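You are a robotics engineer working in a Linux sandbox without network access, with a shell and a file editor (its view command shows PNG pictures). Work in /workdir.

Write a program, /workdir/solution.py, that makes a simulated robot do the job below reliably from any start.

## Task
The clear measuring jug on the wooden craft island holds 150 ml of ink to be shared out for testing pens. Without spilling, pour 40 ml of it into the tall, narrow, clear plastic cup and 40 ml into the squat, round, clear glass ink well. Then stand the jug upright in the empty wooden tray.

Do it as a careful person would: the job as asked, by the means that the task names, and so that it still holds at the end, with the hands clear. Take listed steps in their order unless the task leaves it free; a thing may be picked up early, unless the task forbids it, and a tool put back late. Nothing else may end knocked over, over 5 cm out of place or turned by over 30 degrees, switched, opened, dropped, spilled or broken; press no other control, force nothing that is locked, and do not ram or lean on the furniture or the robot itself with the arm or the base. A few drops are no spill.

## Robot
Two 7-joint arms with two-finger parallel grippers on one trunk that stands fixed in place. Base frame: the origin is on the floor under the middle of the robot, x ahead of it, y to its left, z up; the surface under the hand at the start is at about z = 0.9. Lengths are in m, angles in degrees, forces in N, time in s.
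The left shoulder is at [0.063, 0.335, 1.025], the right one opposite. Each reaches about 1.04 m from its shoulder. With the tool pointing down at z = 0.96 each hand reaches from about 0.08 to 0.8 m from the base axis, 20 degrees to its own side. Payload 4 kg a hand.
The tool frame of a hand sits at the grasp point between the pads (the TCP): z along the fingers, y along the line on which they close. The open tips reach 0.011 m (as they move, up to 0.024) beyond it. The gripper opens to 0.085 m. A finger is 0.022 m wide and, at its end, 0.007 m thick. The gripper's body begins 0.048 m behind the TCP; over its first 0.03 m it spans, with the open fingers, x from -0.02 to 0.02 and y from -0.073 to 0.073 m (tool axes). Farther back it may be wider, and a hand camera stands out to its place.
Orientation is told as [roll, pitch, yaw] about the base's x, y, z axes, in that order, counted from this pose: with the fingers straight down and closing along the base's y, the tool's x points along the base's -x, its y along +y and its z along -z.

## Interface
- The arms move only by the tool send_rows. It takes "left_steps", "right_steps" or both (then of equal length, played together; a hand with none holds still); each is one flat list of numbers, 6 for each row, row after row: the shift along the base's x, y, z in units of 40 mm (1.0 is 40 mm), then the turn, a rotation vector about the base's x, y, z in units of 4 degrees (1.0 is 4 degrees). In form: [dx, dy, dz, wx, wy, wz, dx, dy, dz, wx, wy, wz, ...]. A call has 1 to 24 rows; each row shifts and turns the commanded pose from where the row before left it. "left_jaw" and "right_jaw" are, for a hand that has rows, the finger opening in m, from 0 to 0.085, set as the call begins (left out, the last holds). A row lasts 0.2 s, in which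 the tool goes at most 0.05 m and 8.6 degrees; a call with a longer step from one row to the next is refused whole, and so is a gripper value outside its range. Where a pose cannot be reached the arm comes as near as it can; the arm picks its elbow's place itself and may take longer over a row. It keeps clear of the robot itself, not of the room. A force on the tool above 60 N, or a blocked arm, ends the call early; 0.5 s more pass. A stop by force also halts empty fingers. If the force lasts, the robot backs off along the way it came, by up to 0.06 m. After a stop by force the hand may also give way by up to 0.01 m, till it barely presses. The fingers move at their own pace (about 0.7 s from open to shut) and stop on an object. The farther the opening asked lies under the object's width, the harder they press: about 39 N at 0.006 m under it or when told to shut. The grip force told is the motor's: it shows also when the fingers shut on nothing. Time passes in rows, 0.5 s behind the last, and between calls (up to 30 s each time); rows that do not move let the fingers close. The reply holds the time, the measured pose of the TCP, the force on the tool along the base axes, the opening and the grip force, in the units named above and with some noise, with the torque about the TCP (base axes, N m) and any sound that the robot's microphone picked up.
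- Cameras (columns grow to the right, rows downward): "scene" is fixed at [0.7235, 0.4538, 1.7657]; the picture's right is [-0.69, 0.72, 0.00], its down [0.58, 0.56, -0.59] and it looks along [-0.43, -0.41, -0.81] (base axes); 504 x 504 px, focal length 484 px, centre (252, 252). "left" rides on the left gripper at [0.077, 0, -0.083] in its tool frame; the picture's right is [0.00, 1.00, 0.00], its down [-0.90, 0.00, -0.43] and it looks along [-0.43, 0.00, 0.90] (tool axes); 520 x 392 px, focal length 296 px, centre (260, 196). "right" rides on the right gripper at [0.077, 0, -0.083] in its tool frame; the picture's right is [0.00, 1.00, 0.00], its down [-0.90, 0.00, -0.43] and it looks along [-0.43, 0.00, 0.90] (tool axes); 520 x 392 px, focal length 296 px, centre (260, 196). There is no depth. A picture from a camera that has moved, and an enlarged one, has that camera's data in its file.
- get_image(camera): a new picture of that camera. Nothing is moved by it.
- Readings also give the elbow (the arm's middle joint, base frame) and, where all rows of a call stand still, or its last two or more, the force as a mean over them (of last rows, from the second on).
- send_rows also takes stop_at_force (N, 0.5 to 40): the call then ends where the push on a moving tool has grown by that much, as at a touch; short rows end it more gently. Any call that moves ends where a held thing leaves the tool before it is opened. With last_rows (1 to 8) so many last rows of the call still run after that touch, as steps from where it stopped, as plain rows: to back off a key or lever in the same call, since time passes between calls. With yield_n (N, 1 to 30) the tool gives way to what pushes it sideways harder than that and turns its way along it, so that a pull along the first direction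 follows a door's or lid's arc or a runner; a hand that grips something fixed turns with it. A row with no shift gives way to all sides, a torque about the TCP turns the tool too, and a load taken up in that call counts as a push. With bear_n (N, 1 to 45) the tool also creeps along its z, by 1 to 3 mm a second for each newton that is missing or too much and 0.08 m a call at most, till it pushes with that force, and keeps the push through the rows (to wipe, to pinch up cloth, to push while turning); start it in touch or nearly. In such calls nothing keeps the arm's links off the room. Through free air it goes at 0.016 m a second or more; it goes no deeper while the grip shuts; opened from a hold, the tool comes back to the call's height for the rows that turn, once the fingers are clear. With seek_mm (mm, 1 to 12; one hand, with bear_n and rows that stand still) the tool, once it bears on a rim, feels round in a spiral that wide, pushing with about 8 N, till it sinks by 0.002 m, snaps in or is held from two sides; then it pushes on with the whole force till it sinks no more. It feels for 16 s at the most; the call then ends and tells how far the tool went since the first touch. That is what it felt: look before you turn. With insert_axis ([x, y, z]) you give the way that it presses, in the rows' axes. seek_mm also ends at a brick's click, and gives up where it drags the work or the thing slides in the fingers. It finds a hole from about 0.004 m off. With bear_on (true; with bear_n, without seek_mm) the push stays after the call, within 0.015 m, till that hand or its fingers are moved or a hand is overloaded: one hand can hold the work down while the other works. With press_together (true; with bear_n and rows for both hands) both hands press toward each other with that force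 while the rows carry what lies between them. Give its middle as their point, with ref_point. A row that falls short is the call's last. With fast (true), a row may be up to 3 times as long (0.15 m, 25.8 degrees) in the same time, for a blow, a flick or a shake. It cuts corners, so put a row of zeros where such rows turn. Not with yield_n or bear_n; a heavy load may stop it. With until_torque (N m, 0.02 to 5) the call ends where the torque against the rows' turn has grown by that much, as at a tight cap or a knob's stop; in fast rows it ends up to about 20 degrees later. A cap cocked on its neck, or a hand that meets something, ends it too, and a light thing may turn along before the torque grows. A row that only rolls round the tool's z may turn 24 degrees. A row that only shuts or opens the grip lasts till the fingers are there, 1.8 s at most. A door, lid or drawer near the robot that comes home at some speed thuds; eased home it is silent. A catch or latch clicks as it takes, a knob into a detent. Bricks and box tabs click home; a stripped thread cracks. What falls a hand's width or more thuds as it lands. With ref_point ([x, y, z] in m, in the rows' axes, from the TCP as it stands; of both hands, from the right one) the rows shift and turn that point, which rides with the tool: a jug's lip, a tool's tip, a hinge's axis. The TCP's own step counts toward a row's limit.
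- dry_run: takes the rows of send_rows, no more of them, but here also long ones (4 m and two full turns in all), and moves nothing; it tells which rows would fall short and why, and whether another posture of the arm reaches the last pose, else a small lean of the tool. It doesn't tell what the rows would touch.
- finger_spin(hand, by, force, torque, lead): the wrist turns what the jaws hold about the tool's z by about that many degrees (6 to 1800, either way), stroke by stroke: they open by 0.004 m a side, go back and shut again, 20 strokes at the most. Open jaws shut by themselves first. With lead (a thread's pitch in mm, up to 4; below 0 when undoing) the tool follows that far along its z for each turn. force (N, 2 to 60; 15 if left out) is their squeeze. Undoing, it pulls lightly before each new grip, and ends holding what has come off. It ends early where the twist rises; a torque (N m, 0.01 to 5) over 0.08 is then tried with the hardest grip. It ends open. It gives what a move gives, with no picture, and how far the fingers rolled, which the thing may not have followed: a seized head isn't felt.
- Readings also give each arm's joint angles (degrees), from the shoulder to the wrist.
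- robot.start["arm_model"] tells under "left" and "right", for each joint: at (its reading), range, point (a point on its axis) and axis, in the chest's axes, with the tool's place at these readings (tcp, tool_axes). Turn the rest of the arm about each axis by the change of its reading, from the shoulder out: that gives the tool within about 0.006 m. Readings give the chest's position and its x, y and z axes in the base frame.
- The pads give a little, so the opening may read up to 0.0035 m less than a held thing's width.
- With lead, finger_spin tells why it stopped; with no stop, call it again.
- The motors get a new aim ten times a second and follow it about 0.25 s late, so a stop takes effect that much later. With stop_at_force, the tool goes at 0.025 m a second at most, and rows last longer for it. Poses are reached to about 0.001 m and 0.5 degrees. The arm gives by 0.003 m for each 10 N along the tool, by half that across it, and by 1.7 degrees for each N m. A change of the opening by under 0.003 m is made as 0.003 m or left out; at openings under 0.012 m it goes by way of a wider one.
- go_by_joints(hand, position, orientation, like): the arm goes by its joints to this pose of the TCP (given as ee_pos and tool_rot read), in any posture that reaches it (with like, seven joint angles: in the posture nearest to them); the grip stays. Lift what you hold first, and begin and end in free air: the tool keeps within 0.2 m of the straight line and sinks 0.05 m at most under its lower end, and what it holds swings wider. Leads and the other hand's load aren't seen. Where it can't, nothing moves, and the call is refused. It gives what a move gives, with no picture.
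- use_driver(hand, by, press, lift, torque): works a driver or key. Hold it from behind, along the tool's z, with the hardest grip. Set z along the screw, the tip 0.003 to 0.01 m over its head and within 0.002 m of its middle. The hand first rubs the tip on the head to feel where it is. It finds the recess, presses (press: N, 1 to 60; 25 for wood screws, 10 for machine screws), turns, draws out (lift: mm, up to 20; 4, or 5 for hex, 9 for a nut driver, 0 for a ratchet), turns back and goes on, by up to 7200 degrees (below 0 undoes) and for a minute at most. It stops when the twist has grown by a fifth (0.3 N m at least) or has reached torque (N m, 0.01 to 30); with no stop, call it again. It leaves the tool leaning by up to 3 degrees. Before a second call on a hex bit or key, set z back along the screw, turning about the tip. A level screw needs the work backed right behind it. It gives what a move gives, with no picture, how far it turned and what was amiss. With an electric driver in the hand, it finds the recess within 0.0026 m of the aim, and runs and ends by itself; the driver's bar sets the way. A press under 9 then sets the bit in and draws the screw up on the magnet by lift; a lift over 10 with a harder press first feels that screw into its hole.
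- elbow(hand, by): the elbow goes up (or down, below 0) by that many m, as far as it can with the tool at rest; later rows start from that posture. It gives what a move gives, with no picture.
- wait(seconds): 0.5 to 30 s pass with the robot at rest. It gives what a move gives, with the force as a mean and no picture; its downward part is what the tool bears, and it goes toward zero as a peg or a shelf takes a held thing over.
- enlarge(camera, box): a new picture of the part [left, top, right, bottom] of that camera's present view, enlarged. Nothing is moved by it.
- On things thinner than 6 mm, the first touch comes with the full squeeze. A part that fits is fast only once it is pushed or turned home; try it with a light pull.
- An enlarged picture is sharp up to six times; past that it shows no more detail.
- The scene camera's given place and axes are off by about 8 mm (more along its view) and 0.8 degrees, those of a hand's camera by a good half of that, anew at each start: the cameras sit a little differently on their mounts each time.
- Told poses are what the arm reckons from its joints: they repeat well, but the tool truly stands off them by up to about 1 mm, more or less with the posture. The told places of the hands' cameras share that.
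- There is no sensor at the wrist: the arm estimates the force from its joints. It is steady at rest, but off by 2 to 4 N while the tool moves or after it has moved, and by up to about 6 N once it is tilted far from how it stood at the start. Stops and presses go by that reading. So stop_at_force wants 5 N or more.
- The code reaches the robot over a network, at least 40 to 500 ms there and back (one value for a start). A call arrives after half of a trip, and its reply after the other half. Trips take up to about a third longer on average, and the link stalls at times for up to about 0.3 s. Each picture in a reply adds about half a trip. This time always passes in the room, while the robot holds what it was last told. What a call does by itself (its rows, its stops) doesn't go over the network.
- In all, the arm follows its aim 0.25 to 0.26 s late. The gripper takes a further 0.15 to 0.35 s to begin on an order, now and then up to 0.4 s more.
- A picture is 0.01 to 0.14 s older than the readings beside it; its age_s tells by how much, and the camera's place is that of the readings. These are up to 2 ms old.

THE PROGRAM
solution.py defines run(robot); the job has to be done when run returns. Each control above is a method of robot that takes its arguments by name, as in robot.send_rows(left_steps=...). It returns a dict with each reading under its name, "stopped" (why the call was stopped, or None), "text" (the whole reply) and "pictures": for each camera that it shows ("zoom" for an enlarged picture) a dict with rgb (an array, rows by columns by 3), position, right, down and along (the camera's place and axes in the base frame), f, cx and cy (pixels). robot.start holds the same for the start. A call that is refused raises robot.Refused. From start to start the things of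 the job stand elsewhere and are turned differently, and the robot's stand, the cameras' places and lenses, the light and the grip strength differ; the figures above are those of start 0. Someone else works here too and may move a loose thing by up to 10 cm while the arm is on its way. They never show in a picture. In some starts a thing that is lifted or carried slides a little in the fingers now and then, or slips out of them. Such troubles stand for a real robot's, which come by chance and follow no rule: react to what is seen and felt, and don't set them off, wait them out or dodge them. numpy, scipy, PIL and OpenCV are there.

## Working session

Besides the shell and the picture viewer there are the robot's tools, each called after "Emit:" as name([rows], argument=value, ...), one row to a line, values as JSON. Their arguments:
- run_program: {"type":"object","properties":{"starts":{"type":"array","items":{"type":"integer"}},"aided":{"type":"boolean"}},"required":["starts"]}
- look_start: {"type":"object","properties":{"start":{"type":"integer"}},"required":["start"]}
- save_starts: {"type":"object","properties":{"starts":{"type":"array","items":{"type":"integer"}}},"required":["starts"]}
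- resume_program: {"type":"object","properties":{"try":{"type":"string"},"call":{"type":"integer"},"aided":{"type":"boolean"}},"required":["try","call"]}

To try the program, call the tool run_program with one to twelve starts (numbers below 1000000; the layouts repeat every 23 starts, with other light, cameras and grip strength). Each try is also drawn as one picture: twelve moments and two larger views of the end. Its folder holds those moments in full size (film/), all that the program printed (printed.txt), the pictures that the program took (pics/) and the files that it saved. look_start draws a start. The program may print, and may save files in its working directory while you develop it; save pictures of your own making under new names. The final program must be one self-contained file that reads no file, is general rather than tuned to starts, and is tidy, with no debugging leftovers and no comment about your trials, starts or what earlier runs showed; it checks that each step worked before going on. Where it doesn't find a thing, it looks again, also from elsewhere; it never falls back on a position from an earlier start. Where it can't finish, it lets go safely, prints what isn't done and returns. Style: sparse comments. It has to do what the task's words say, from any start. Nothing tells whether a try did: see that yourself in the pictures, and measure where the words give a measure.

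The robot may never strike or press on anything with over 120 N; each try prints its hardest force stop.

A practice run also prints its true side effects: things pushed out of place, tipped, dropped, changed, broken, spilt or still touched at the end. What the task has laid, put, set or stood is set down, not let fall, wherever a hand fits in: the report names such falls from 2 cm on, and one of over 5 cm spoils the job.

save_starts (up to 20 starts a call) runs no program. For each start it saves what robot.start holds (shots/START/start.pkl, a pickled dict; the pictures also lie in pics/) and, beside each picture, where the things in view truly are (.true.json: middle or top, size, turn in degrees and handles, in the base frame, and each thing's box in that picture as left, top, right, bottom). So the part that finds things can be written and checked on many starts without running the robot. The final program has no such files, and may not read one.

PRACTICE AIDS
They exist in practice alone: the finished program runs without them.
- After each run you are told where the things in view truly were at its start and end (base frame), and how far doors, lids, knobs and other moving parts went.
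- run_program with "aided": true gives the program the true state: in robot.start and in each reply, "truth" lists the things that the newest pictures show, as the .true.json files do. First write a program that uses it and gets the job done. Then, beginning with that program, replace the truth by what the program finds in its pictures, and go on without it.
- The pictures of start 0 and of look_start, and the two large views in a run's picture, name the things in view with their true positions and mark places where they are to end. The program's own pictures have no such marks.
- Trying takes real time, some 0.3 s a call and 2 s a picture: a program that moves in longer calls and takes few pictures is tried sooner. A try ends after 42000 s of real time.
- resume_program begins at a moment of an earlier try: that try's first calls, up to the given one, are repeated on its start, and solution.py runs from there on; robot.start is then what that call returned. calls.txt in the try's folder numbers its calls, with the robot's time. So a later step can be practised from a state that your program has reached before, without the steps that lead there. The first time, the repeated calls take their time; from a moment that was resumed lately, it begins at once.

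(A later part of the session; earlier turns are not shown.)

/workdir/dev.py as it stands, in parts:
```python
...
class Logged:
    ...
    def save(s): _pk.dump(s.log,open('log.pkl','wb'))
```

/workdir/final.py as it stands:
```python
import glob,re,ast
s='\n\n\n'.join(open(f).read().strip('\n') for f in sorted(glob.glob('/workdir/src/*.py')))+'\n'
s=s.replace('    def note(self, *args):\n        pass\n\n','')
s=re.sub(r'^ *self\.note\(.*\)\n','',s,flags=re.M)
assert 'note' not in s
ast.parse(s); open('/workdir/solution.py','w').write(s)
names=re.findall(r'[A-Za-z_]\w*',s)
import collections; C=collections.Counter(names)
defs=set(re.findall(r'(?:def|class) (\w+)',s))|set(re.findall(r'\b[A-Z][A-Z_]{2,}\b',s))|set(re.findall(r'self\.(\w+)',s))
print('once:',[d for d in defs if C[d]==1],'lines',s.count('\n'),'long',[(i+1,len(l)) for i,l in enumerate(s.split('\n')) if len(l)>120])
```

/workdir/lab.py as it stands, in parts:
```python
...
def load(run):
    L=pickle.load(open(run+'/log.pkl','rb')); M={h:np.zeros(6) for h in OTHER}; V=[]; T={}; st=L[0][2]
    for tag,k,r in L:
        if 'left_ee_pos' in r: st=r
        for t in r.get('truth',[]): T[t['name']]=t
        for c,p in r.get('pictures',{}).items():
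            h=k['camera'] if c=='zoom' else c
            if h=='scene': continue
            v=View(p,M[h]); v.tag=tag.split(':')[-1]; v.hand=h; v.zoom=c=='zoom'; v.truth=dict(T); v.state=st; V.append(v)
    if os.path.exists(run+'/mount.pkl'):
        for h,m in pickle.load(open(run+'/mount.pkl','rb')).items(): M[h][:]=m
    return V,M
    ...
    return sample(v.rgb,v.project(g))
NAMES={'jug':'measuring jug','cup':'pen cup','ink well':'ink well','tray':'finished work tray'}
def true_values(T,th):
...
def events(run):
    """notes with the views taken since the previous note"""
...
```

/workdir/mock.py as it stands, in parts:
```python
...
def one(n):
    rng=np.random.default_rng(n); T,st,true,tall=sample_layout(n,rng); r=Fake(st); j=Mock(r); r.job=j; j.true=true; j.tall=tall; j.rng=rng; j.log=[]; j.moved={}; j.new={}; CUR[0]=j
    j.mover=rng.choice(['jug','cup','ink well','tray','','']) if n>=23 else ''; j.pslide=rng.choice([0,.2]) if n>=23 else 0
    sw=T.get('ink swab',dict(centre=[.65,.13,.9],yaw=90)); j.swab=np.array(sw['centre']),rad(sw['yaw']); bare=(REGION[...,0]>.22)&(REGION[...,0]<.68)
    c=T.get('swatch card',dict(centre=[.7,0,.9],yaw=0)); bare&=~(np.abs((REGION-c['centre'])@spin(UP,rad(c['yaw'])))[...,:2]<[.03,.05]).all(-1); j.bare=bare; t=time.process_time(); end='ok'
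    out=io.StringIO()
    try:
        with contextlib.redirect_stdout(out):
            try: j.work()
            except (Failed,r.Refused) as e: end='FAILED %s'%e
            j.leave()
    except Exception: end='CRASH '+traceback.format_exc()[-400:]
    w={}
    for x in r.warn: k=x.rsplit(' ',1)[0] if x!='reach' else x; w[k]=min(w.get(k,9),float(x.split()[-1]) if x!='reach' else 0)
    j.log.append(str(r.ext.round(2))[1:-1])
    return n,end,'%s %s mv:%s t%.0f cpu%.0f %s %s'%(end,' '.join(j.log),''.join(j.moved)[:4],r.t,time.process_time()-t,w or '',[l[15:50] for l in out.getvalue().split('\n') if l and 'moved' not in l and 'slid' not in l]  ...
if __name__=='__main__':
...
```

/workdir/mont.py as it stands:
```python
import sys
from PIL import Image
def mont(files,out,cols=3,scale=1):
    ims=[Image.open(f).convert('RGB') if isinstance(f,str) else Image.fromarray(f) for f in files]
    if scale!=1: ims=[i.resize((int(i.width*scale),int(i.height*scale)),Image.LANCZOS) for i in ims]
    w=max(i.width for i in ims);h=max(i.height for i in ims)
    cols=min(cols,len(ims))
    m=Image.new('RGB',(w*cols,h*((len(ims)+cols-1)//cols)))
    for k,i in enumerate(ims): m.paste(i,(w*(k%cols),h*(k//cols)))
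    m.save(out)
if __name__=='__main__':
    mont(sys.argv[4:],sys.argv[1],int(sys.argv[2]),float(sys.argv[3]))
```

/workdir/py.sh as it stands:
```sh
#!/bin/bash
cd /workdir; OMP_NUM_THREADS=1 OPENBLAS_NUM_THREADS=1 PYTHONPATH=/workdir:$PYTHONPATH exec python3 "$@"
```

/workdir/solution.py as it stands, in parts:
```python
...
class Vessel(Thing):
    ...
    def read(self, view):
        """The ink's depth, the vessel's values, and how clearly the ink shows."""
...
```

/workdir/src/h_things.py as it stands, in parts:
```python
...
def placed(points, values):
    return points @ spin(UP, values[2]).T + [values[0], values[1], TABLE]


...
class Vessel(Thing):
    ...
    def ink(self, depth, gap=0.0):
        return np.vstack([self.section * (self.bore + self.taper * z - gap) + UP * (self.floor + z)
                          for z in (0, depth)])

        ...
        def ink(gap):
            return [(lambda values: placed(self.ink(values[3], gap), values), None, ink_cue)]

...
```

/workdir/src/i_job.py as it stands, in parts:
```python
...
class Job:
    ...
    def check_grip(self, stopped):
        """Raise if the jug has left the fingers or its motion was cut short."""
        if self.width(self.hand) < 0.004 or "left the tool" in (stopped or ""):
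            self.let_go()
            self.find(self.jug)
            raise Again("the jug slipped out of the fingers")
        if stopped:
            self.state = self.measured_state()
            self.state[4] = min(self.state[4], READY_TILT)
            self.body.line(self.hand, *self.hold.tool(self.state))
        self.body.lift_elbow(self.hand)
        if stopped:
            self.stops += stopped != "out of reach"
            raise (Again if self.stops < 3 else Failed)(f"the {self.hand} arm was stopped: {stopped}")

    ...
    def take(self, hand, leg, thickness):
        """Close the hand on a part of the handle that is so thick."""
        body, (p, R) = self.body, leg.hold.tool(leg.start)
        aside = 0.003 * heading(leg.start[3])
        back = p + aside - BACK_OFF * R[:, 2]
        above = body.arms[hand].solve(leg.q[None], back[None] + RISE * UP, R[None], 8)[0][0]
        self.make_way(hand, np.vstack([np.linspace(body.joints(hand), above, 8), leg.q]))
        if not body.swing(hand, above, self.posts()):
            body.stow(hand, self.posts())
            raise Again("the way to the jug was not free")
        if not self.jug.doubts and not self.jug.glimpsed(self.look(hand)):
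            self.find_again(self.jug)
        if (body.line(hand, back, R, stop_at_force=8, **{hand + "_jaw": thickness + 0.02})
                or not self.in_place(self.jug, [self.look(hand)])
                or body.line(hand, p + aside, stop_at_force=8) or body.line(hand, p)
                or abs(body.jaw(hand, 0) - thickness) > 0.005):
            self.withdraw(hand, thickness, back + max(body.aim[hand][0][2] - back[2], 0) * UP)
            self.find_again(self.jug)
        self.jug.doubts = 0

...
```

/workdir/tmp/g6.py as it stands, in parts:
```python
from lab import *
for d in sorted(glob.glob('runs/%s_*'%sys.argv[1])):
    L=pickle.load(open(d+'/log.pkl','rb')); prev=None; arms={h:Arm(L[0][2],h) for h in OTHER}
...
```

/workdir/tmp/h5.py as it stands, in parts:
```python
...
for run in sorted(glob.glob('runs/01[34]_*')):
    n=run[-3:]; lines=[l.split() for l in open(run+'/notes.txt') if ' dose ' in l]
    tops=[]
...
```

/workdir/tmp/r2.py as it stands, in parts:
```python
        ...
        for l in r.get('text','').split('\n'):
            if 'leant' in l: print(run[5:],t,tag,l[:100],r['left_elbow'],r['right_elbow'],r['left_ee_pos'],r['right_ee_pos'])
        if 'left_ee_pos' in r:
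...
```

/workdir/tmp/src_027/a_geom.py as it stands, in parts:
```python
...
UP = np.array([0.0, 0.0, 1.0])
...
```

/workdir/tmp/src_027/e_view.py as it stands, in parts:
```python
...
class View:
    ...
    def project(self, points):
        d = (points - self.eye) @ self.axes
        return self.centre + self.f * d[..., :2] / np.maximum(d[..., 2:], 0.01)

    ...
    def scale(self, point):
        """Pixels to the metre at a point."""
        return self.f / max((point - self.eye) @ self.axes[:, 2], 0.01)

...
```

```bash
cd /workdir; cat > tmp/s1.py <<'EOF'
from lab import *
from PIL import Image
ims=[[],[]]
for run in sorted(glob.glob('runs/%s_*'%sys.argv[1])):
    L=pickle.load(open(run+'/log.pkl','rb')); t=0; out=[]; low=9; F=0
    for tag,k,r in L:
        t=r.get('time_s',t)
        for l in r.get('text','').split('\n'):
            if any(w in l for w in('leant','sound','thud','REFUSED','heard','out of reach')): out.append('%.0f %s %s'%(t,tag[:10],l[:70]))
        if r.get('stopped') and k.get('stop_at_force')!=6: out.append('%.0f stop%s %s'%(t,k.get('stop_at_force'),r['stopped'][:60]))
        if 'left_elbow' in r: low=min(low,r['left_elbow'][2],r['right_elbow'][2])
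    E=events(run); touch=[l.split()[-1] for l in open(run+'/notes.txt') if ' touch ' in l]
    print(run[-4:],'elbow %.2f'%low,touch,'turns',[l.split()[-1] for l in open(run+'/notes.txt') if ' turn ' in l],out)
    for n,(name,C) in enumerate((('cup',Cup),('ink well',Well))):
        i=max(i for i,e in enumerate(E) if e.kind=='dose' and e.name==name); e=E[i]; v=E[i-1].views[-1]; v.mount=e.mounts[v.hand]; c=C(); c.values=e.values[name]
        d=np.linspace(0,.06,601); d40=d[np.searchsorted(1e6*c.area*(c.bore+c.taper*d/2)**2*d,40)]
        P=placed(c.ink(d40+c.forms[-1][1]*0+.0017),c.values); u=v.project(P[len(P)//2:]); m=v.project(c.place+.02*UP); s=v.scale(c.place)*.042; k=130/(2*s)
        im=cv2.warpAffine(v.rgb,np.array([[k,0,65-k*m[0]],[0,k,65-k*m[1]]]),(130,130),flags=cv2.INTER_AREA)
        for p in u[::max(1,len(u)//8)]: cv2.circle(im,tuple(((p-m)*k+65).round().astype(int).tolist()),1,(0,255,0),-1)
        cv2.putText(im,'%.1f'%e.now,(2,12),0,.45,(255,255,255)); ims[n].append(im)
Image.fromarray(np.vstack([np.hstack(r) for r in ims])).save('tmp/levels.png')
EOF
./py.sh tmp/s1.py 027 | cut -c1-330
```

```text
2990 elbow 1.24 ['0.0013'] turns [] []
2993 elbow 1.26 ['0.006'] turns ['-65.0'] []
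2995 elbow 1.15 ['0.0004'] turns [] []
2996 elbow 1.22 ['0.0035', '0.0023'] turns ['-65.0'] []
2999 elbow 1.21 ['0.0015', '0.0009'] turns [] ['78 refused:go REFUSED it found no way there; nothing moved']
3000 elbow 1.21 ['0.0014'] turns ['65.0'] []
3001 elbow 1.15 ['0.0072', '0.002', '0.0014'] turns ['-90.0'] []
3005 elbow 1.29 ['0.0036'] turns [] []
3006 elbow 1.15 ['0.0007'] turns ['90.0'] ['178 refused:go REFUSED it found no way there; nothing moved', '178 refused:go REFUSED it found no way there; nothing moved', '178 refused:go REFUSED it found no way there; nothing moved', '178 refused:go REFUSED it found no way there; nothing moved', '178 refused:go REFUSED it found no
3010 elbow 1.10 ['0.0006'] turns ['-90.0'] []
3011 elbow 1.25 ['0.0015', '0.0022'] turns [] []
3012 elbow 1.15 ['0.0011', '0.0011'] turns ['90.0', '90.0'] ['226 refused:go REFUSED it found no way there; nothing moved', '226 refused:go REFUSED it found no way there; nothing moved', '226 refused:go REFUSED it found no way there; nothing moved', '226 refused:go REFUSED it found no way there; nothing moved', '226 refused:go R
```

View /workdir/tmp/levels.png

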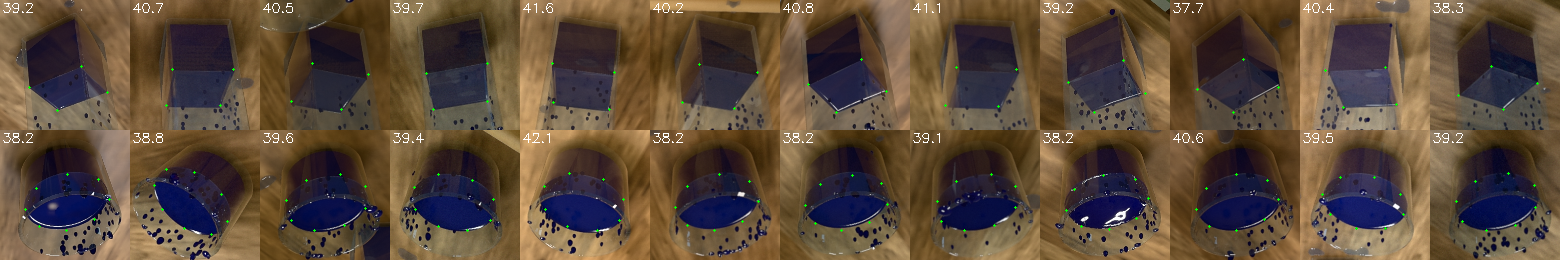

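```bash
cd /workdir && python3 final.py && wc -l solution.py && diff solution.py tmp/final_027.py && echo same && python3 -c "import ast;ast.parse(open('solution.py').read())" && grep -n "open(\|pickle\|truth\|\.save\|imwrite\|note(" solution.py; grep -n "#" solution.py | head -80
```

```text
once: ['TM_CCOEFF_NORMED', 'BORDER_REPLICATE', '__getitem__', 'INTER_LINEAR', 'RGB'] lines 1664 long []
1664 solution.py
same
23:# Jug frame: origin under the middle of its floor, x toward the handle.
25:BAR, BAR_SLANT = np.array([0.0953, 0.0, 0.103]), rad(1.9)  # where the handle is taken, just under its bend
26:YOKE = np.array([0.079, 0.0, 0.1336])  # the handle's top
27:BAR_WIDTH, YOKE_WIDTH = 0.01, 0.022  # as the fingers close on them
28:PADS = 0.004  # how far the middle of the pads lies beyond the TCP
76:# ---------------------------------------------------------------- arms
84:ELBOW = len(HAND_BALLS) + 5  # which ball covers the elbow
85:KEEP_OUT = [(0, 0, 0.05, 2.0), (-0.34, 0.6, 0.25, 2.0), (-0.34, -0.6, 0.25, 2.0)]  # the mast; behind the shoulders
96:        self.low[3] = rad(12)  # a straight elbow is as bad as a limit
191:# ---------------------------------------------------------------- planning
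192:# A jug state is [x, y, z, yaw, tilt], with x, y, z the place of its lip.
196:BACK_OFF, RISE = 0.065, 0.08  # the hand leaves the handle backward and then upward, and comes to it the same way
300:    excess = np.maximum(strain(arm, q, posts) - 0.9, 0)  # a strained start is borne if it soon eases
375:# ---------------------------------------------------------------- moving
397:        self.loads = {}  # hand: the balls that cover what it holds, in the tool's frame
398:        self.trails = {hand: [] for hand in OTHER}  # the postures that each arm has swung through
465:            upturned = (R[..., 2, 2] > 0.4) & (points[..., 5, 2] < 1.45)  # the arm does not swing well through these
537:# ---------------------------------------------------------------- cameras
647:# ---------------------------------------------------------------- fitting shapes to pictures
648:# A cue turns colour profiles (place on the outline, outward step, log RGB) into evidence of at most 1.
650:TINT = np.float32([-0.78, 1.0, -0.25])  # cancels the grain; clear things come out higher than wood
774:# ---------------------------------------------------------------- the jug and its ink
782:MARK_SPANS = np.tile([[247.5, 257.5], [247.5, 265]], (4, 1))  # degrees from the handle
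894:# ---------------------------------------------------------------- finding the things
1008:    amount, faced = FULL, False  # faced: the handle has been seen since the jug last moved
1044:        self.barred = []  # the jug's yaws at which the pouring cannot be watched
1087:        values, _, _, meniscus = max(found, key=lambda item: item[1] - 55 * item[2])  # a blurred edge passes for a gap
1169:# ---------------------------------------------------------------- the job
1171:UNKNOWN = [(0.55, y, 0.27, TABLE + 0.17) for y in (-0.45, -0.15, 0.15, 0.45)]  # the table before it has been seen
1172:SURVEY = [(45, 62, 0.4, 0.06), (100, 48, 0.5, 0.04), (170, 58, 0.46, 0.12)]  # bearing, height, range, aim to the side
1187:        self.hand = self.hold = self.state = None  # who holds the jug, how, and where it is
1188:        self.grasped = self.slide = None  # the hold as it was taken, and how far the jug has slid since
1189:        self.gripped = None  # the grip's width when the hold was last measured
1191:        self.retakes, self.turns = 4, 6  # how often the jug may yet be taken anew, or turned where it stands
1192:        self.stops = self.misses = 0  # how often its arm has been stopped, and a thing was not seen in its place
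1201:    # ------------------------------------------------------------ looking
1299:        thing.doubts = thing.doubts + 1 if thing.is_at(before) else 0  # found where it was: it only shows badly
1319:            if goal is self.cup and not goal.doses and abs(held - self.full) > 18:  # it is not filled as told
1333:    # ------------------------------------------------------------ handling the jug
1469:            self.turns -= 1  # any spot will do, since the jug can be turned there
1580:    # ------------------------------------------------------------ pouring
1609:    # ------------------------------------------------------------ the whole
1656:    except Exception as trouble:  # whatever it is, the jug still has to be put down
```

```bash
cd /workdir && sed -n 1,560p solution.py
```

```text
"""Share ink from a jug between a pen cup and an ink well, then stand the jug in the tray.

One hand carries the jug by its handle; the other hand's camera reads the ink level.
Lengths are in m, angles in radians unless a name says otherwise, amounts in ml.
"""
from contextlib import suppress
from itertools import islice

import cv2
import numpy as np
from scipy import ndimage
from scipy.optimize import least_squares
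from scipy.spatial.transform import Rotation

rad = np.radians
FULL, SHARE = 150.0, 40.0
TABLE = 0.9
UP = np.array([0.0, 0.0, 1.0])
TOOL_ZERO = np.diag([-1.0, 1.0, -1.0])
CAMERA_AT = np.array([0.077, 0.0, -0.083])
CAMERA_AXES = np.array([[0, 1, 0], [-0.9029, 0, -0.4299], [-0.4299, 0, 0.9029]]).T

# Jug frame: origin under the middle of its floor, x toward the handle.
LIP = np.array([-0.072, 0.0, 0.141])
BAR, BAR_SLANT = np.array([0.0953, 0.0, 0.103]), rad(1.9)  # where the handle is taken, just under its bend
YOKE = np.array([0.079, 0.0, 0.1336])  # the handle's top
BAR_WIDTH, YOKE_WIDTH = 0.01, 0.022  # as the fingers close on them
PADS = 0.004  # how far the middle of the pads lies beyond the TCP


class Failed(Exception):
    """A step of the job could not be done."""


def unit(v):
    return v / np.linalg.norm(v, axis=-1, keepdims=True)


def wrap(angle):
    return (angle + np.pi) % (2 * np.pi) - np.pi


def heading(angle):
    angle = np.asarray(angle, float)
    return np.stack([np.cos(angle), np.sin(angle), 0 * angle], -1)


def spin(axis, angle):
    """Rotation matrices about one unit axis for any array of angles."""
    k = np.cross(np.eye(3), axis)
    angle = np.asarray(angle, float)[..., None, None]
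    return np.eye(3) + np.sin(angle) * k + (1 - np.cos(angle)) * (k @ k)


def turn_of(R):
    return Rotation.from_matrix(R).as_rotvec()


def apply(R, v):
    return (R @ np.asarray(v)[..., None])[..., 0]


def transpose(R):
    return np.swapaxes(R, -1, -2)


def eased(n):
    t = np.arange(1, n + 1) / n
    return t * t * (3 - 2 * t)


def jug_axes(yaw, tilt):
    return spin(UP, yaw) @ spin([0, -1, 0], tilt)


# ---------------------------------------------------------------- arms

HAND_BALLS = np.array([
    [0, .048, 0, .014], [0, -.048, 0, .014], [0, .055, -.04, .02], [0, -.055, -.04, .02],
    [0, .05, -.07, .025], [0, -.05, -.07, .025], [0, 0, -.085, .04], [0, 0, -.125, .045],
    [0, 0, -.17, .048], [0, 0, -.22, .048], [0, 0, -.27, .05], [0, 0, -.31, .058],
    [.083, 0, -.097, .033], [.055, .025, -.16, .03], [.055, -.025, -.16, .03]])
ARM_RADII = np.r_[HAND_BALLS[:, 3], np.full(10, 0.06)]
ELBOW = len(HAND_BALLS) + 5  # which ball covers the elbow
KEEP_OUT = [(0, 0, 0.05, 2.0), (-0.34, 0.6, 0.25, 2.0), (-0.34, -0.6, 0.25, 2.0)]  # the mast; behind the shoulders


class Arm:
    """Kinematics of one arm; every method takes whole batches of postures."""

    def __init__(self, start, hand):
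        model = start["arm_model"][hand]
        chest = np.array(start["chest position"])
        self.rest = rad(model["at"])
        self.low, self.high = rad(model["range"]).T
        self.low[3] = rad(12)  # a straight elbow is as bad as a limit
        self.points = np.array(model["point"]) + chest
        self.axes = unit(np.array(model["axis"]))
        self.tcp = np.array(model["tcp"]) + chest
        self.tool = Rotation.from_matrix(np.array(model["tool_axes"]).T).as_matrix()

    def forward(self, q):
        R, t = np.eye(3), np.zeros(q.shape[:-1] + (3,))
        points, axes = [], []
        for i in range(7):
            points.append(R @ self.points[i] + t)
            R = R @ spin(self.axes[i], q[..., i] - self.rest[i])
            axes.append(R @ self.axes[i])
            t = points[-1] - R @ self.points[i]
        return R @ self.tcp + t, R @ self.tool, np.stack(points, -2), np.stack(axes, -2)

    def solve(self, q, p, R, rounds):
        """Least joint motion toward the poses, as the arm's own controller moves."""
        for k in range(rounds + 1):
            at, axes_now, points, axes = self.forward(q)
            error = np.c_[p - at, 0.3 * turn_of(R @ transpose(axes_now))]
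            miss = np.linalg.norm(error, axis=1)
            if k == rounds:
                return q, miss
            error *= np.minimum(1, 0.15 / (miss + 1e-9))[:, None]
            J = np.concatenate([np.cross(axes, at[:, None] - points), 0.3 * axes], 2)
            step = apply(J, np.linalg.solve(transpose(J) @ J + 2e-4 * np.eye(6), error[..., None])[..., 0])
            q = np.clip(q + step / np.maximum(1, np.abs(step).max(1) / 0.4)[:, None], self.low, self.high)

    def slack(self, q):
        return np.minimum(q - self.low, self.high - q).min(-1)

    def homeward(self, p, R):
        """The way from the wrist to the shoulder at the poses."""
        return self.points[1] - p + 0.31 * R[..., 2]

    def postures(self, p, R, also=None):
        """Elbow-up postures for the poses: (index of the pose, posture)."""
        side, wrist = self.axes[0, 2], -self.homeward(p, R)
        seeds = []
        for swivel in (-0.7, 0, 0.7):
            for roll, bend in ((0, 1.2), (0, -1.2), (1.6, 1.0), (-1.6, 1.0), (1.6, -1.0), (-1.6, -1.0)):
                for twist in (-1.7, 1.7):
                    seed = np.tile([0, 0.5, swivel, 1.3, roll, bend, twist], (len(p), 1))
                    seed[:, 0] = side * np.arctan2(wrist[:, 1], wrist[:, 0]) + 0.7 * swivel
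                    seeds.append(seed)
        if also is not None:
            seeds.append(np.tile(also, (len(p), 1)))
        which = np.tile(np.arange(len(p)), len(seeds))
        q, miss = self.solve(np.concatenate(seeds), p[which], R[which], 22)
        good = (miss < 5e-4) & (self.forward(q)[2][:, 3, 2] > 1.15)
        which, q = which[good], q[good]
        first = np.unique(np.c_[which, np.round(q / 0.6)], axis=0, return_index=True)[1]
        return which[first], q[first]

    def stages(self, a, b):
        """Into how many stages a swing has to be cut for the tool to stray little in each."""
        for count in range(1, 9):
            stops = np.linspace(a, b, count + 1)
            p = self.forward(np.linspace(stops[:-1], stops[1:], 9))[0]
            stray = np.linalg.norm(p - np.linspace(p[0], p[-1], 9), axis=2).max()
            if stray < 0.14 and (p[..., 2] > np.minimum(p[0, :, 2], p[-1, :, 2]) - 0.03).all():
                break
        return count

    def balls(self, q):
        """Middles of the balls (ARM_RADII) that cover the arm."""
        p, R, points, _ = self.forward(q)
        hand = p[..., None, :] + HAND_BALLS[:, :3] @ transpose(R)
        share = np.linspace(0, 1, 6)[:5, None]
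        links = [points[..., a, None, :] * (1 - share) + points[..., b, None, :] * share
                 for a, b in ((1, 3), (3, 5))]
        return np.concatenate([hand] + links, -2)


def post_gap(points, posts):
    """Distance of the points from the nearest upright post (x, y, radius, top)."""
    x, y, z = np.moveaxis(points, -1, 0)
    gap = np.ones(x.shape)
    for px, py, radius, top in posts:
        gap = np.minimum(gap, np.hypot(np.maximum(np.hypot(x - px, y - py) - radius, 0), np.maximum(z - top, 0)))
    return gap


def room_gap(balls, posts):
    """Least gap between an arm and the table, the places to keep out of or the posts."""
    gap = np.minimum(balls[..., 2] - TABLE, post_gap(balls, KEEP_OUT + posts))
    return (gap - ARM_RADII).min(-1)


def ball_gap(a, a_radii, b, b_radii):
    square = (a * a).sum(-1)[..., None] + (b * b).sum(-1) - 2 * a @ b.T
    return (np.sqrt(np.maximum(square, 0)) - a_radii[:, None] - b_radii).min((-1, -2))


# ---------------------------------------------------------------- planning
# A jug state is [x, y, z, yaw, tilt], with x, y, z the place of its lip.

READY_TILT = rad(50)
CARRY_HEIGHT = 0.11
BACK_OFF, RISE = 0.065, 0.08  # the hand leaves the handle backward and then upward, and comes to it the same way
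LEANS = rad([0, 12, 24])
CARRY_STYLES = np.array([[0, 0], [0.31, 0], [0.31, 0.12], [0.31, -0.15]])
LIFT = np.eye(5)[2]
RING = heading(np.arange(12) * np.pi / 6)
JUG_SKIN = np.concatenate([RING * (0.05 + 0.066 * z) + UP * z for z in np.linspace(0, 0.145, 5)]
                          + [[LIP, [0.1, 0, 0.03], [0.1, 0, 0.08]]])
JUG_BALLS = np.array([[0, 0, 0.03], [0, 0, 0.075], [0, 0, 0.12]])
JUG_RADII = np.array([0.06, 0.06, 0.07])


class Hold:
    """The tool's pose in the jug's frame (one, or a batch)."""

    def __init__(self, p, R):
        self.p, self.R = p, R

    def __getitem__(self, index):
        return Hold(self.p[index], self.R[index])

    def tool(self, state):
        axes = jug_axes(state[..., 3], state[..., 4])
        return state[..., :3] + apply(axes, self.p - LIP), axes @ self.R

    def ways_out(self, state):
        """The states that stand for the empty hand, backed off and then risen."""
        back = state.copy()
        back[..., :3] -= BACK_OFF * self.tool(state)[1][..., 2]
        return np.stack([back, back + RISE * LIFT], -2)


def handle_holds(lean):
    """From either side, one finger through the handle, so that the jug hangs on it; lean points the fingers down."""
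    level = np.array([[0, 1, 0], [0, 0, 1], [1, 0, 0]]) @ spin([0, 1, 0], -lean)
    R = spin([0, 1, 0], BAR_SLANT) @ spin(UP, [0, np.pi]) @ level
    return Hold(BAR - 0.005 * lean * UP - (PADS - 0.01 * lean) * R[..., 2], R)


TOP_HOLDS = Hold(np.tile(YOKE + PADS * UP, (2, 1)), spin(UP, [0, np.pi]) @ TOOL_ZERO)


def jug_points(state, points):
    return state[..., None, :3] + (points - LIP) @ transpose(jug_axes(state[..., 3], state[..., 4]))


def standing(foot, yaw):
    yaw = np.asarray(yaw, float)[..., None]
    return np.concatenate([foot + apply(jug_axes(yaw[..., 0], 0), LIP), yaw, 0 * yaw], -1)


def pouring(vessel, yaw, tilt):
    """The lip just over the vessel's mouth, no lower than the jug's foot allows."""
    yaw, tilt = np.broadcast_arrays(np.asarray(yaw, float), np.asarray(tilt, float))
    lip = vessel.place + vessel.set_back * heading(yaw)
    foot = 0.010 + LIP[2] * np.cos(tilt) - 0.022 * np.sin(tilt)
    lip[..., 2] = TABLE + np.maximum(foot, vessel.height + vessel.lip_gap + 0.06 * np.maximum(rad(64) - tilt, 0))
    return np.concatenate([lip, yaw[..., None], tilt[..., None]], -1)


def smooth(x):
    x = np.clip(x, 0, 1)
    return x * x * (3 - 2 * x)


def raised(states, height):
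    """The states lifted until the whole jug is that high above the table."""
    lowest = jug_points(states, JUG_SKIN[:12])[..., 2].min(-1)
    return states + np.maximum(TABLE + height - lowest, 0)[..., None] * LIFT


def carry(arm, hold, a, b, hover, style, count):
    """Paths (batch, step, state) from a up and over to above b.

    A style tells how far behind the TCP the point lies that goes straight, and how far it bows toward the shoulder."""
    behind, bow = style.T[:, :, None]

    def pivot(state):
        p, R = hold.tool(state)
        return p - behind * R[..., 2]

    share = np.linspace(0, 1, count + 1)[1:, None, None]
    top_a, top_b, over = raised(a, CARRY_HEIGHT), raised(b, hover), smooth((share - 0.15) / 0.85)
    height = CARRY_HEIGHT + (hover - CARRY_HEIGHT) * smooth(1.6 * over[..., 0] - 0.6)
    path = raised(top_a * (1 - over) + top_b * over - LIFT, height)
    goal = pivot(top_a) * (1 - over) + pivot(top_b) * over
    goal += bow * 4 * over * (1 - over) * unit((arm.points[1] - goal) * [1, 1, 0])
    path[..., :2] += (goal - pivot(path))[..., :2]
    return np.swapaxes(path + (a - top_a) * (1 - smooth(share / 0.25)), 0, 1)


def jug_gap(states, posts):
    return post_gap(jug_points(states, JUG_SKIN), posts).min(-1)


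def strain(arm, q, posts):
    """Above 0 near a joint limit or an obstacle, or with the elbow low; above 1 too much so."""
    balls = arm.balls(q)
    return np.maximum.reduce([(rad(16) - arm.slack(q)) / rad(11), (0.035 - room_gap(balls, posts)) / 0.025,
                              (TABLE + 0.23 - balls[..., ELBOW, 2]) / 0.09])


def follow(arm, q, hold, path, posts):
    """Run jug paths through the arm; gives the postures (batch, step, joint) and the worst strain."""
    postures, worst = [], np.zeros(len(q))
    excess = np.maximum(strain(arm, q, posts) - 0.9, 0)  # a strained start is borne if it soon eases
    for k in range(path.shape[1]):
        before = q
        q, miss = arm.solve(q, *hold.tool(path[:, k]), 3)
        worst = np.maximum.reduce([worst, strain(arm, q, posts) - excess * np.clip(2 - k / 4, 0, 1),
                                   miss / 0.002 - 0.3, np.abs(q - before).max(1) / 0.6 - 0.5])
        postures.append(q)
    return np.stack(postures, 1), worst


class Leg:
    """One carry: its start posture and hold, the postures on the way, and how many goals lie open from it."""

    def __init__(self, q, hold, start, end, style, postures):
        self.q, self.hold, self.start, self.end, self.style, self.postures = q, hold, start, end, style, postures
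        self.reach, self.cost = 0, np.inf


def plan(arm, q, hold, state, goals, posts):
    """Beam search through the goals from a batch of starts; gives the first legs, the best first."""
    legs, origin, cost = [], None, 2 * np.maximum(strain(arm, q, posts), 0) + 3 * np.abs(hold.R[:, 2, 2])
    for depth, goal in enumerate(goals):
        turns = rad(np.arange(-240, 241, 20 if depth else 10))
        i, turn, style = (g.ravel() for g in np.meshgrid(range(len(q)), turns, range(len(CARRY_STYLES))))
        visit, fault = goal.visit(arm, hold[i], state[i, 3] + turn, posts)
        keep = (fault < 1) & (np.linalg.norm(arm.homeward(*hold[i].tool(visit[:, 0])), axis=1) < 0.735)
        if not keep.any():
            break
        i, turn, style, visit, fault = i[keep], turn[keep], CARRY_STYLES[style[keep]], visit[keep], fault[keep]
        path = carry(arm, hold[i], state[i], visit[:, 0], goal.hover, style, 16)
        fault = np.maximum(fault, (0.02 - jug_gap(path[:, 3:], posts).min(1)) / 0.006)
        path = np.concatenate([path, visit] + [hold[i].ways_out(visit[:, 0])] * (visit.shape[1] == 1), 1)
        postures, worst = follow(arm, q[i], hold[i], path, posts)
        worst = np.maximum(worst, fault)
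        total = cost[i] + 2 * worst + 0.25 * np.abs(turn) + np.abs(style) @ [0.1, 1]
        order = np.argsort(total)
        order = order[worst[order] < 1]
        kind = np.c_[visit[:, 0, 3] / 0.3, postures[:, -1, [6, 4]] / [1.5, 2], np.sign(hold[i].R[:, 1, 2])].round()
        best = order[np.sort(np.unique(kind[order], axis=0, return_index=True)[1])][:28]
        if not len(best):
            break
        if depth == 0:
            legs = [Leg(q[i[k]], hold[i[k]], state[i[k]], visit[k, 0], style[k], postures[k]) for k in best]
        origin = origin[i[best]] if depth else np.arange(len(best))
        q, hold, state, cost = postures[best, -1], hold[i[best]], visit[best, -1], total[best]
        for k, c in reversed(list(zip(origin, cost))):
            legs[k].reach, legs[k].cost = depth + 1, c
    return sorted(legs, key=lambda leg: (-leg.reach, leg.cost))


def approaches(arm, holds, state, posts):
    """The postures in which the arm can take the standing jug by one of the holds, and their holds."""
    which, q = arm.postures(*holds.tool(state))
    if len(q):
        worst = follow(arm, q, holds[which], holds[which].ways_out(np.tile(state, (len(q), 1))), posts)[1]
        keep = np.maximum(worst, strain(arm, q, posts)) < 1
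        which, q = which[keep], q[keep]
    return q, holds[which]


def plan_grasp(arm, state, lean, goals, posts):
    q, holds = approaches(arm, handle_holds(lean), state, posts)
    return plan(arm, q, holds, np.tile(state, (len(q), 1)), goals, posts) if len(q) else []


def plan_turn(arm, path, posts):
    """Legs that take the standing jug along a path by the top of its handle."""
    q, holds = approaches(arm, TOP_HOLDS, path[0], posts)
    if not len(q):
        return []
    paths = np.tile(path, (len(q), 1, 1))
    postures, worst = follow(arm, q, holds, np.concatenate([paths, holds.ways_out(paths[:, -1])], 1), posts)
    return [Leg(q[k], holds[k], path[0], path[-1], None, postures[k]) for k in np.argsort(worst) if worst[k] < 1]


# ---------------------------------------------------------------- moving

OTHER = {"left": "right", "right": "left"}
SIDE = {"left": 1, "right": -1}


def camera_pose(eye, target, down):
    """Tool poses that put the hand's camera at eye, aimed at target."""
    along = unit(target - eye)
    right = unit(np.cross(down, along))
    R = np.stack([right, np.cross(along, right), along], -1) @ CAMERA_AXES.T
    return eye - R @ CAMERA_AT, R


class Body:
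    """The robot, with the bookkeeping that its calls need."""

    def __init__(self, robot):
        self.robot = robot
        self.state = robot.start
        self.arms = {hand: Arm(robot.start, hand) for hand in OTHER}
        self.aim = {hand: self.pose(hand) for hand in OTHER}
        self.loads = {}  # hand: the balls that cover what it holds, in the tool's frame
        self.trails = {hand: [] for hand in OTHER}  # the postures that each arm has swung through
        self.random = np.random.default_rng(0)

    def pose(self, hand):
        turn = Rotation.from_euler("xyz", self.state[hand + "_tool_rot"], degrees=True)
        return np.array(self.state[hand + "_ee_pos"]), turn.as_matrix() @ TOOL_ZERO

    def joints(self, hand):
        return rad(self.state[hand + "_joint angles"])

    def solid(self, hand, q=None):
        """Middles and radii of the balls that cover an arm and its load, now or in the given postures."""
        q = self.joints(hand) if q is None else q
        balls, radii = self.arms[hand].balls(q), ARM_RADII
        if hand in self.loads:
            p, R, _, _ = self.arms[hand].forward(q)
            balls = np.concatenate([balls, p[..., None, :] + self.loads[hand] @ transpose(R)], -2)
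            radii = np.r_[radii, JUG_RADII]
        return balls.reshape(-1, 3), np.resize(radii, balls.size // 3)

    def rows(self, hand, poses, **options):
        """One row for each pose; gives the reason if the motion was stopped."""
        steps, (p0, R0) = [], self.aim[hand]
        for p, R in poses:
            steps.append(np.r_[(p - p0) / 0.04, turn_of(R @ R0.T) / rad(4)])
            p0, R0 = p, R
        for k in range(0, len(steps), 24):
            self.state = self.robot.send_rows(**{hand + "_steps": np.ravel(steps[k:k + 24]).tolist()}, **options)
            if self.state["stopped"] or "out of reach" in self.state["text"]:
                self.aim[hand] = self.pose(hand)
                return self.state["stopped"] or "out of reach"
        self.aim[hand] = (p0, R0)
        return None

    def line(self, hand, p, R=None, step=0.02, **options):
        p0, R0 = self.aim[hand]
        turn = np.zeros(3) if R is None else turn_of(R @ R0.T)
        count = int(1.5 * max(np.linalg.norm(p - p0) / step, np.linalg.norm(turn) / rad(7))) + 1
        return self.rows(hand, [(p0 + (p - p0) * t, Rotation.from_rotvec(turn * t).as_matrix() @ R0)
                                for t in eased(count)], **options)

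    def jaw(self, hand, opening):
        self.rows(hand, [self.aim[hand]], **{hand + "_jaw": opening})
        return self.state[hand + "_grip_width"]

    def lift_elbow(self, hand, least=0.16):
        """Raise the elbow if it is not that high over the table; tells whether it rose."""
        before = self.state[hand + "_elbow"][2]
        if before < TABLE + least:
            self.state = self.robot.elbow(hand=hand, by=0.1)
        return self.state[hand + "_elbow"][2] > before + 0.02

    def gap(self, hand, q, posts):
        balls = self.arms[hand].balls(q)
        return np.minimum(room_gap(balls, posts),
                          ball_gap(balls, ARM_RADII, *self.solid(OTHER[hand])) - 0.02)

    def route(self, hand, goal, posts):
        """Postures that lead to goal, straight or by one stop, clear of everything; none if that fails."""
        arm, now = self.arms[hand], self.joints(hand)
        ends = np.array([now, goal])
        tight = self.gap(hand, ends, posts) - 0.003

        def clear(a, b):
            q = np.linspace(a, b, int(np.abs(b - a).max() / 0.1) + 2)
            need = (tight + 0.05 * np.abs(q[..., None, :] - ends).max(-1)).min(-1)
            _, R, points, _ = arm.forward(q)
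            upturned = (R[..., 2, 2] > 0.4) & (points[..., 5, 2] < 1.45)  # the arm does not swing well through these
            return ((self.gap(hand, q, posts) > np.minimum(need, 0.03)) & ~upturned).all(0)

        if clear(now, goal):
            return [goal]
        share = self.random.uniform(0.1, 0.9, (90, 1))
        scatter = self.random.normal([0, -0.2, 0, 0, 0, 0, 0], [0.4, 0.3, 0.3, 0.3, 0.4, 0.4, 0], (90, 7))
        stops = np.clip(now + (goal - now) * share + scatter, arm.low + 0.15, arm.high - 0.15)
        stops = stops[clear(np.tile(now, (90, 1)), stops) & clear(stops, np.tile(goal, (90, 1)))]
        if not len(stops):
            return []
        return [stops[np.argmin(np.abs(stops - now).max(1) + np.abs(stops - goal).max(1))], goal]

    def go(self, hand, q):
        """Ask for a posture; tells whether the arm took the order."""
        p, R, _, _ = self.arms[hand].forward(q)
        angles = Rotation.from_matrix(R @ TOOL_ZERO).as_euler("xyz", degrees=True)
        try:
            self.state = self.robot.go_by_joints(hand=hand, position=p.tolist(), orientation=angles.tolist(),
                                                 like=np.degrees(q).tolist())
        except self.robot.Refused:
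            return False
        self.aim[hand] = self.pose(hand) if self.state["stopped"] else (p, R)
        return True

    def swing(self, hand, goal, posts):
        """Go to a posture, in stages, or the arm would pick a way of its own; tells whether it got there."""
        for end in self.route(hand, goal, posts):
            now = self.joints(hand)
            count = self.arms[hand].stages(now, end)
            self.trails[hand].append(now)
            for stage in range(1, count):
                stops = (now + (end - now) * (stage + shift) / count for shift in (0, 0.2, -0.2, 0.4, -0.4))
                if any(self.go(hand, q) for q in stops) and self.state["stopped"]:
                    return False
            if not self.go(hand, end) or self.state["stopped"]:
                return False
        return np.linalg.norm(self.pose(hand)[0] - self.arms[hand].forward(goal)[0]) < 0.005

    def reach(self, hand, p, R, cost, posts, avoid):
        """Swing to the cheapest of the poses that can be reached clear of the posts and of avoid."""
        arm = self.arms[hand]
        which, q = arm.postures(p, R, also=self.joints(hand))
        good = (self.gap(hand, q, posts) > 0.02) & (arm.slack(q) > rad(4))
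        order = np.argsort(cost[which] + 0.3 * np.abs(q - self.joints(hand)).max(1))
        free = (k for k in order[good[order]] if avoid is None or ball_gap(arm.balls(q[k]), ARM_RADII, *avoid) > 0.03)
        return any(self.swing(hand, q[k], posts) for k in islice(free, 10))

    def aim_camera(self, hand, target, bearings, heights, ranges, posts, avoid=None):
        """Put the hand's camera where it looks at target; earlier choices in each list are preferred."""
        choices = bearings, heights, ranges, rad([0, 50, -50])
        ranks = np.array(np.meshgrid(*[range(len(c)) for c in choices])).reshape(4, -1)
        bearing, height, distance, roll = (np.asarray(c)[r][:, None] for c, r in zip(choices, ranks))
        level = heading(bearing[:, 0])
        eye = target + distance * (level * np.cos(height) + UP * np.sin(height))
        down = (UP * np.cos(height) - level * np.sin(height)) * np.cos(roll) + np.cross(UP, level) * np.sin(roll)
        return self.reach(hand, *camera_pose(eye, target, down), [0.12, 0.4, 0.3, 0.3] @ ranks, posts, avoid)

    def stow(self, hand, posts, avoid=None):
        """Hold the hand high, on its own side; if the way there is barred, go back the way it came."""
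        arm, trail = self.arms[hand], self.trails[hand]
        rests = np.array([[arm.axes[0, 2] * SIDE[hand] * bearing, lean, 0, 1.2, 0, 1.85, self.joints(hand)[6]]
                          for lean in (-0.05, -0.4) for bearing in rad([20, 45, 70])])
        if avoid is not None:
            gaps = np.minimum(ball_gap(arm.balls(rests), ARM_RADII, *avoid), 0.06)
            rests = rests[gaps > gaps.max() - 0.01]
        for back in [None] + trail[:-7:-1]:
            if (back is None or self.swing(hand, back, posts)) and any(self.swing(hand, q, posts) for q in rests[:3]):
                trail.clear()
                return


# ---------------------------------------------------------------- cameras

class View:
    """One picture from a hand's camera; mount is that camera's error, shared by all its pictures."""

    def __init__(self, picture, mount, shut=False):
        self.rgb, self.mount, self.shut = picture["rgb"], mount, shut
        self.f, self.centre = picture["f"], np.array([picture["cx"], picture["cy"]]) - 0.5
        self.told_eye = np.array(picture["position"])
        self.told_axes = Rotation.from_matrix(np.c_[picture["right"], picture["down"], picture["along"]]).as_matrix()
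        self.log = np.log(self.rgb.astype(np.float32) + 12)

    @property
    def eye(self):
        return self.told_eye + self.told_axes @ self.mount[:3]

    @property
    def axes(self):
        return self.told_axes @ cv2.Rodrigues(self.mount[3:])[0]

    def project(self, points):
        d = (points - self.eye) @ self.axes
        return self.centre + self.f * d[..., :2] / np.maximum(d[..., 2:], 0.01)
```

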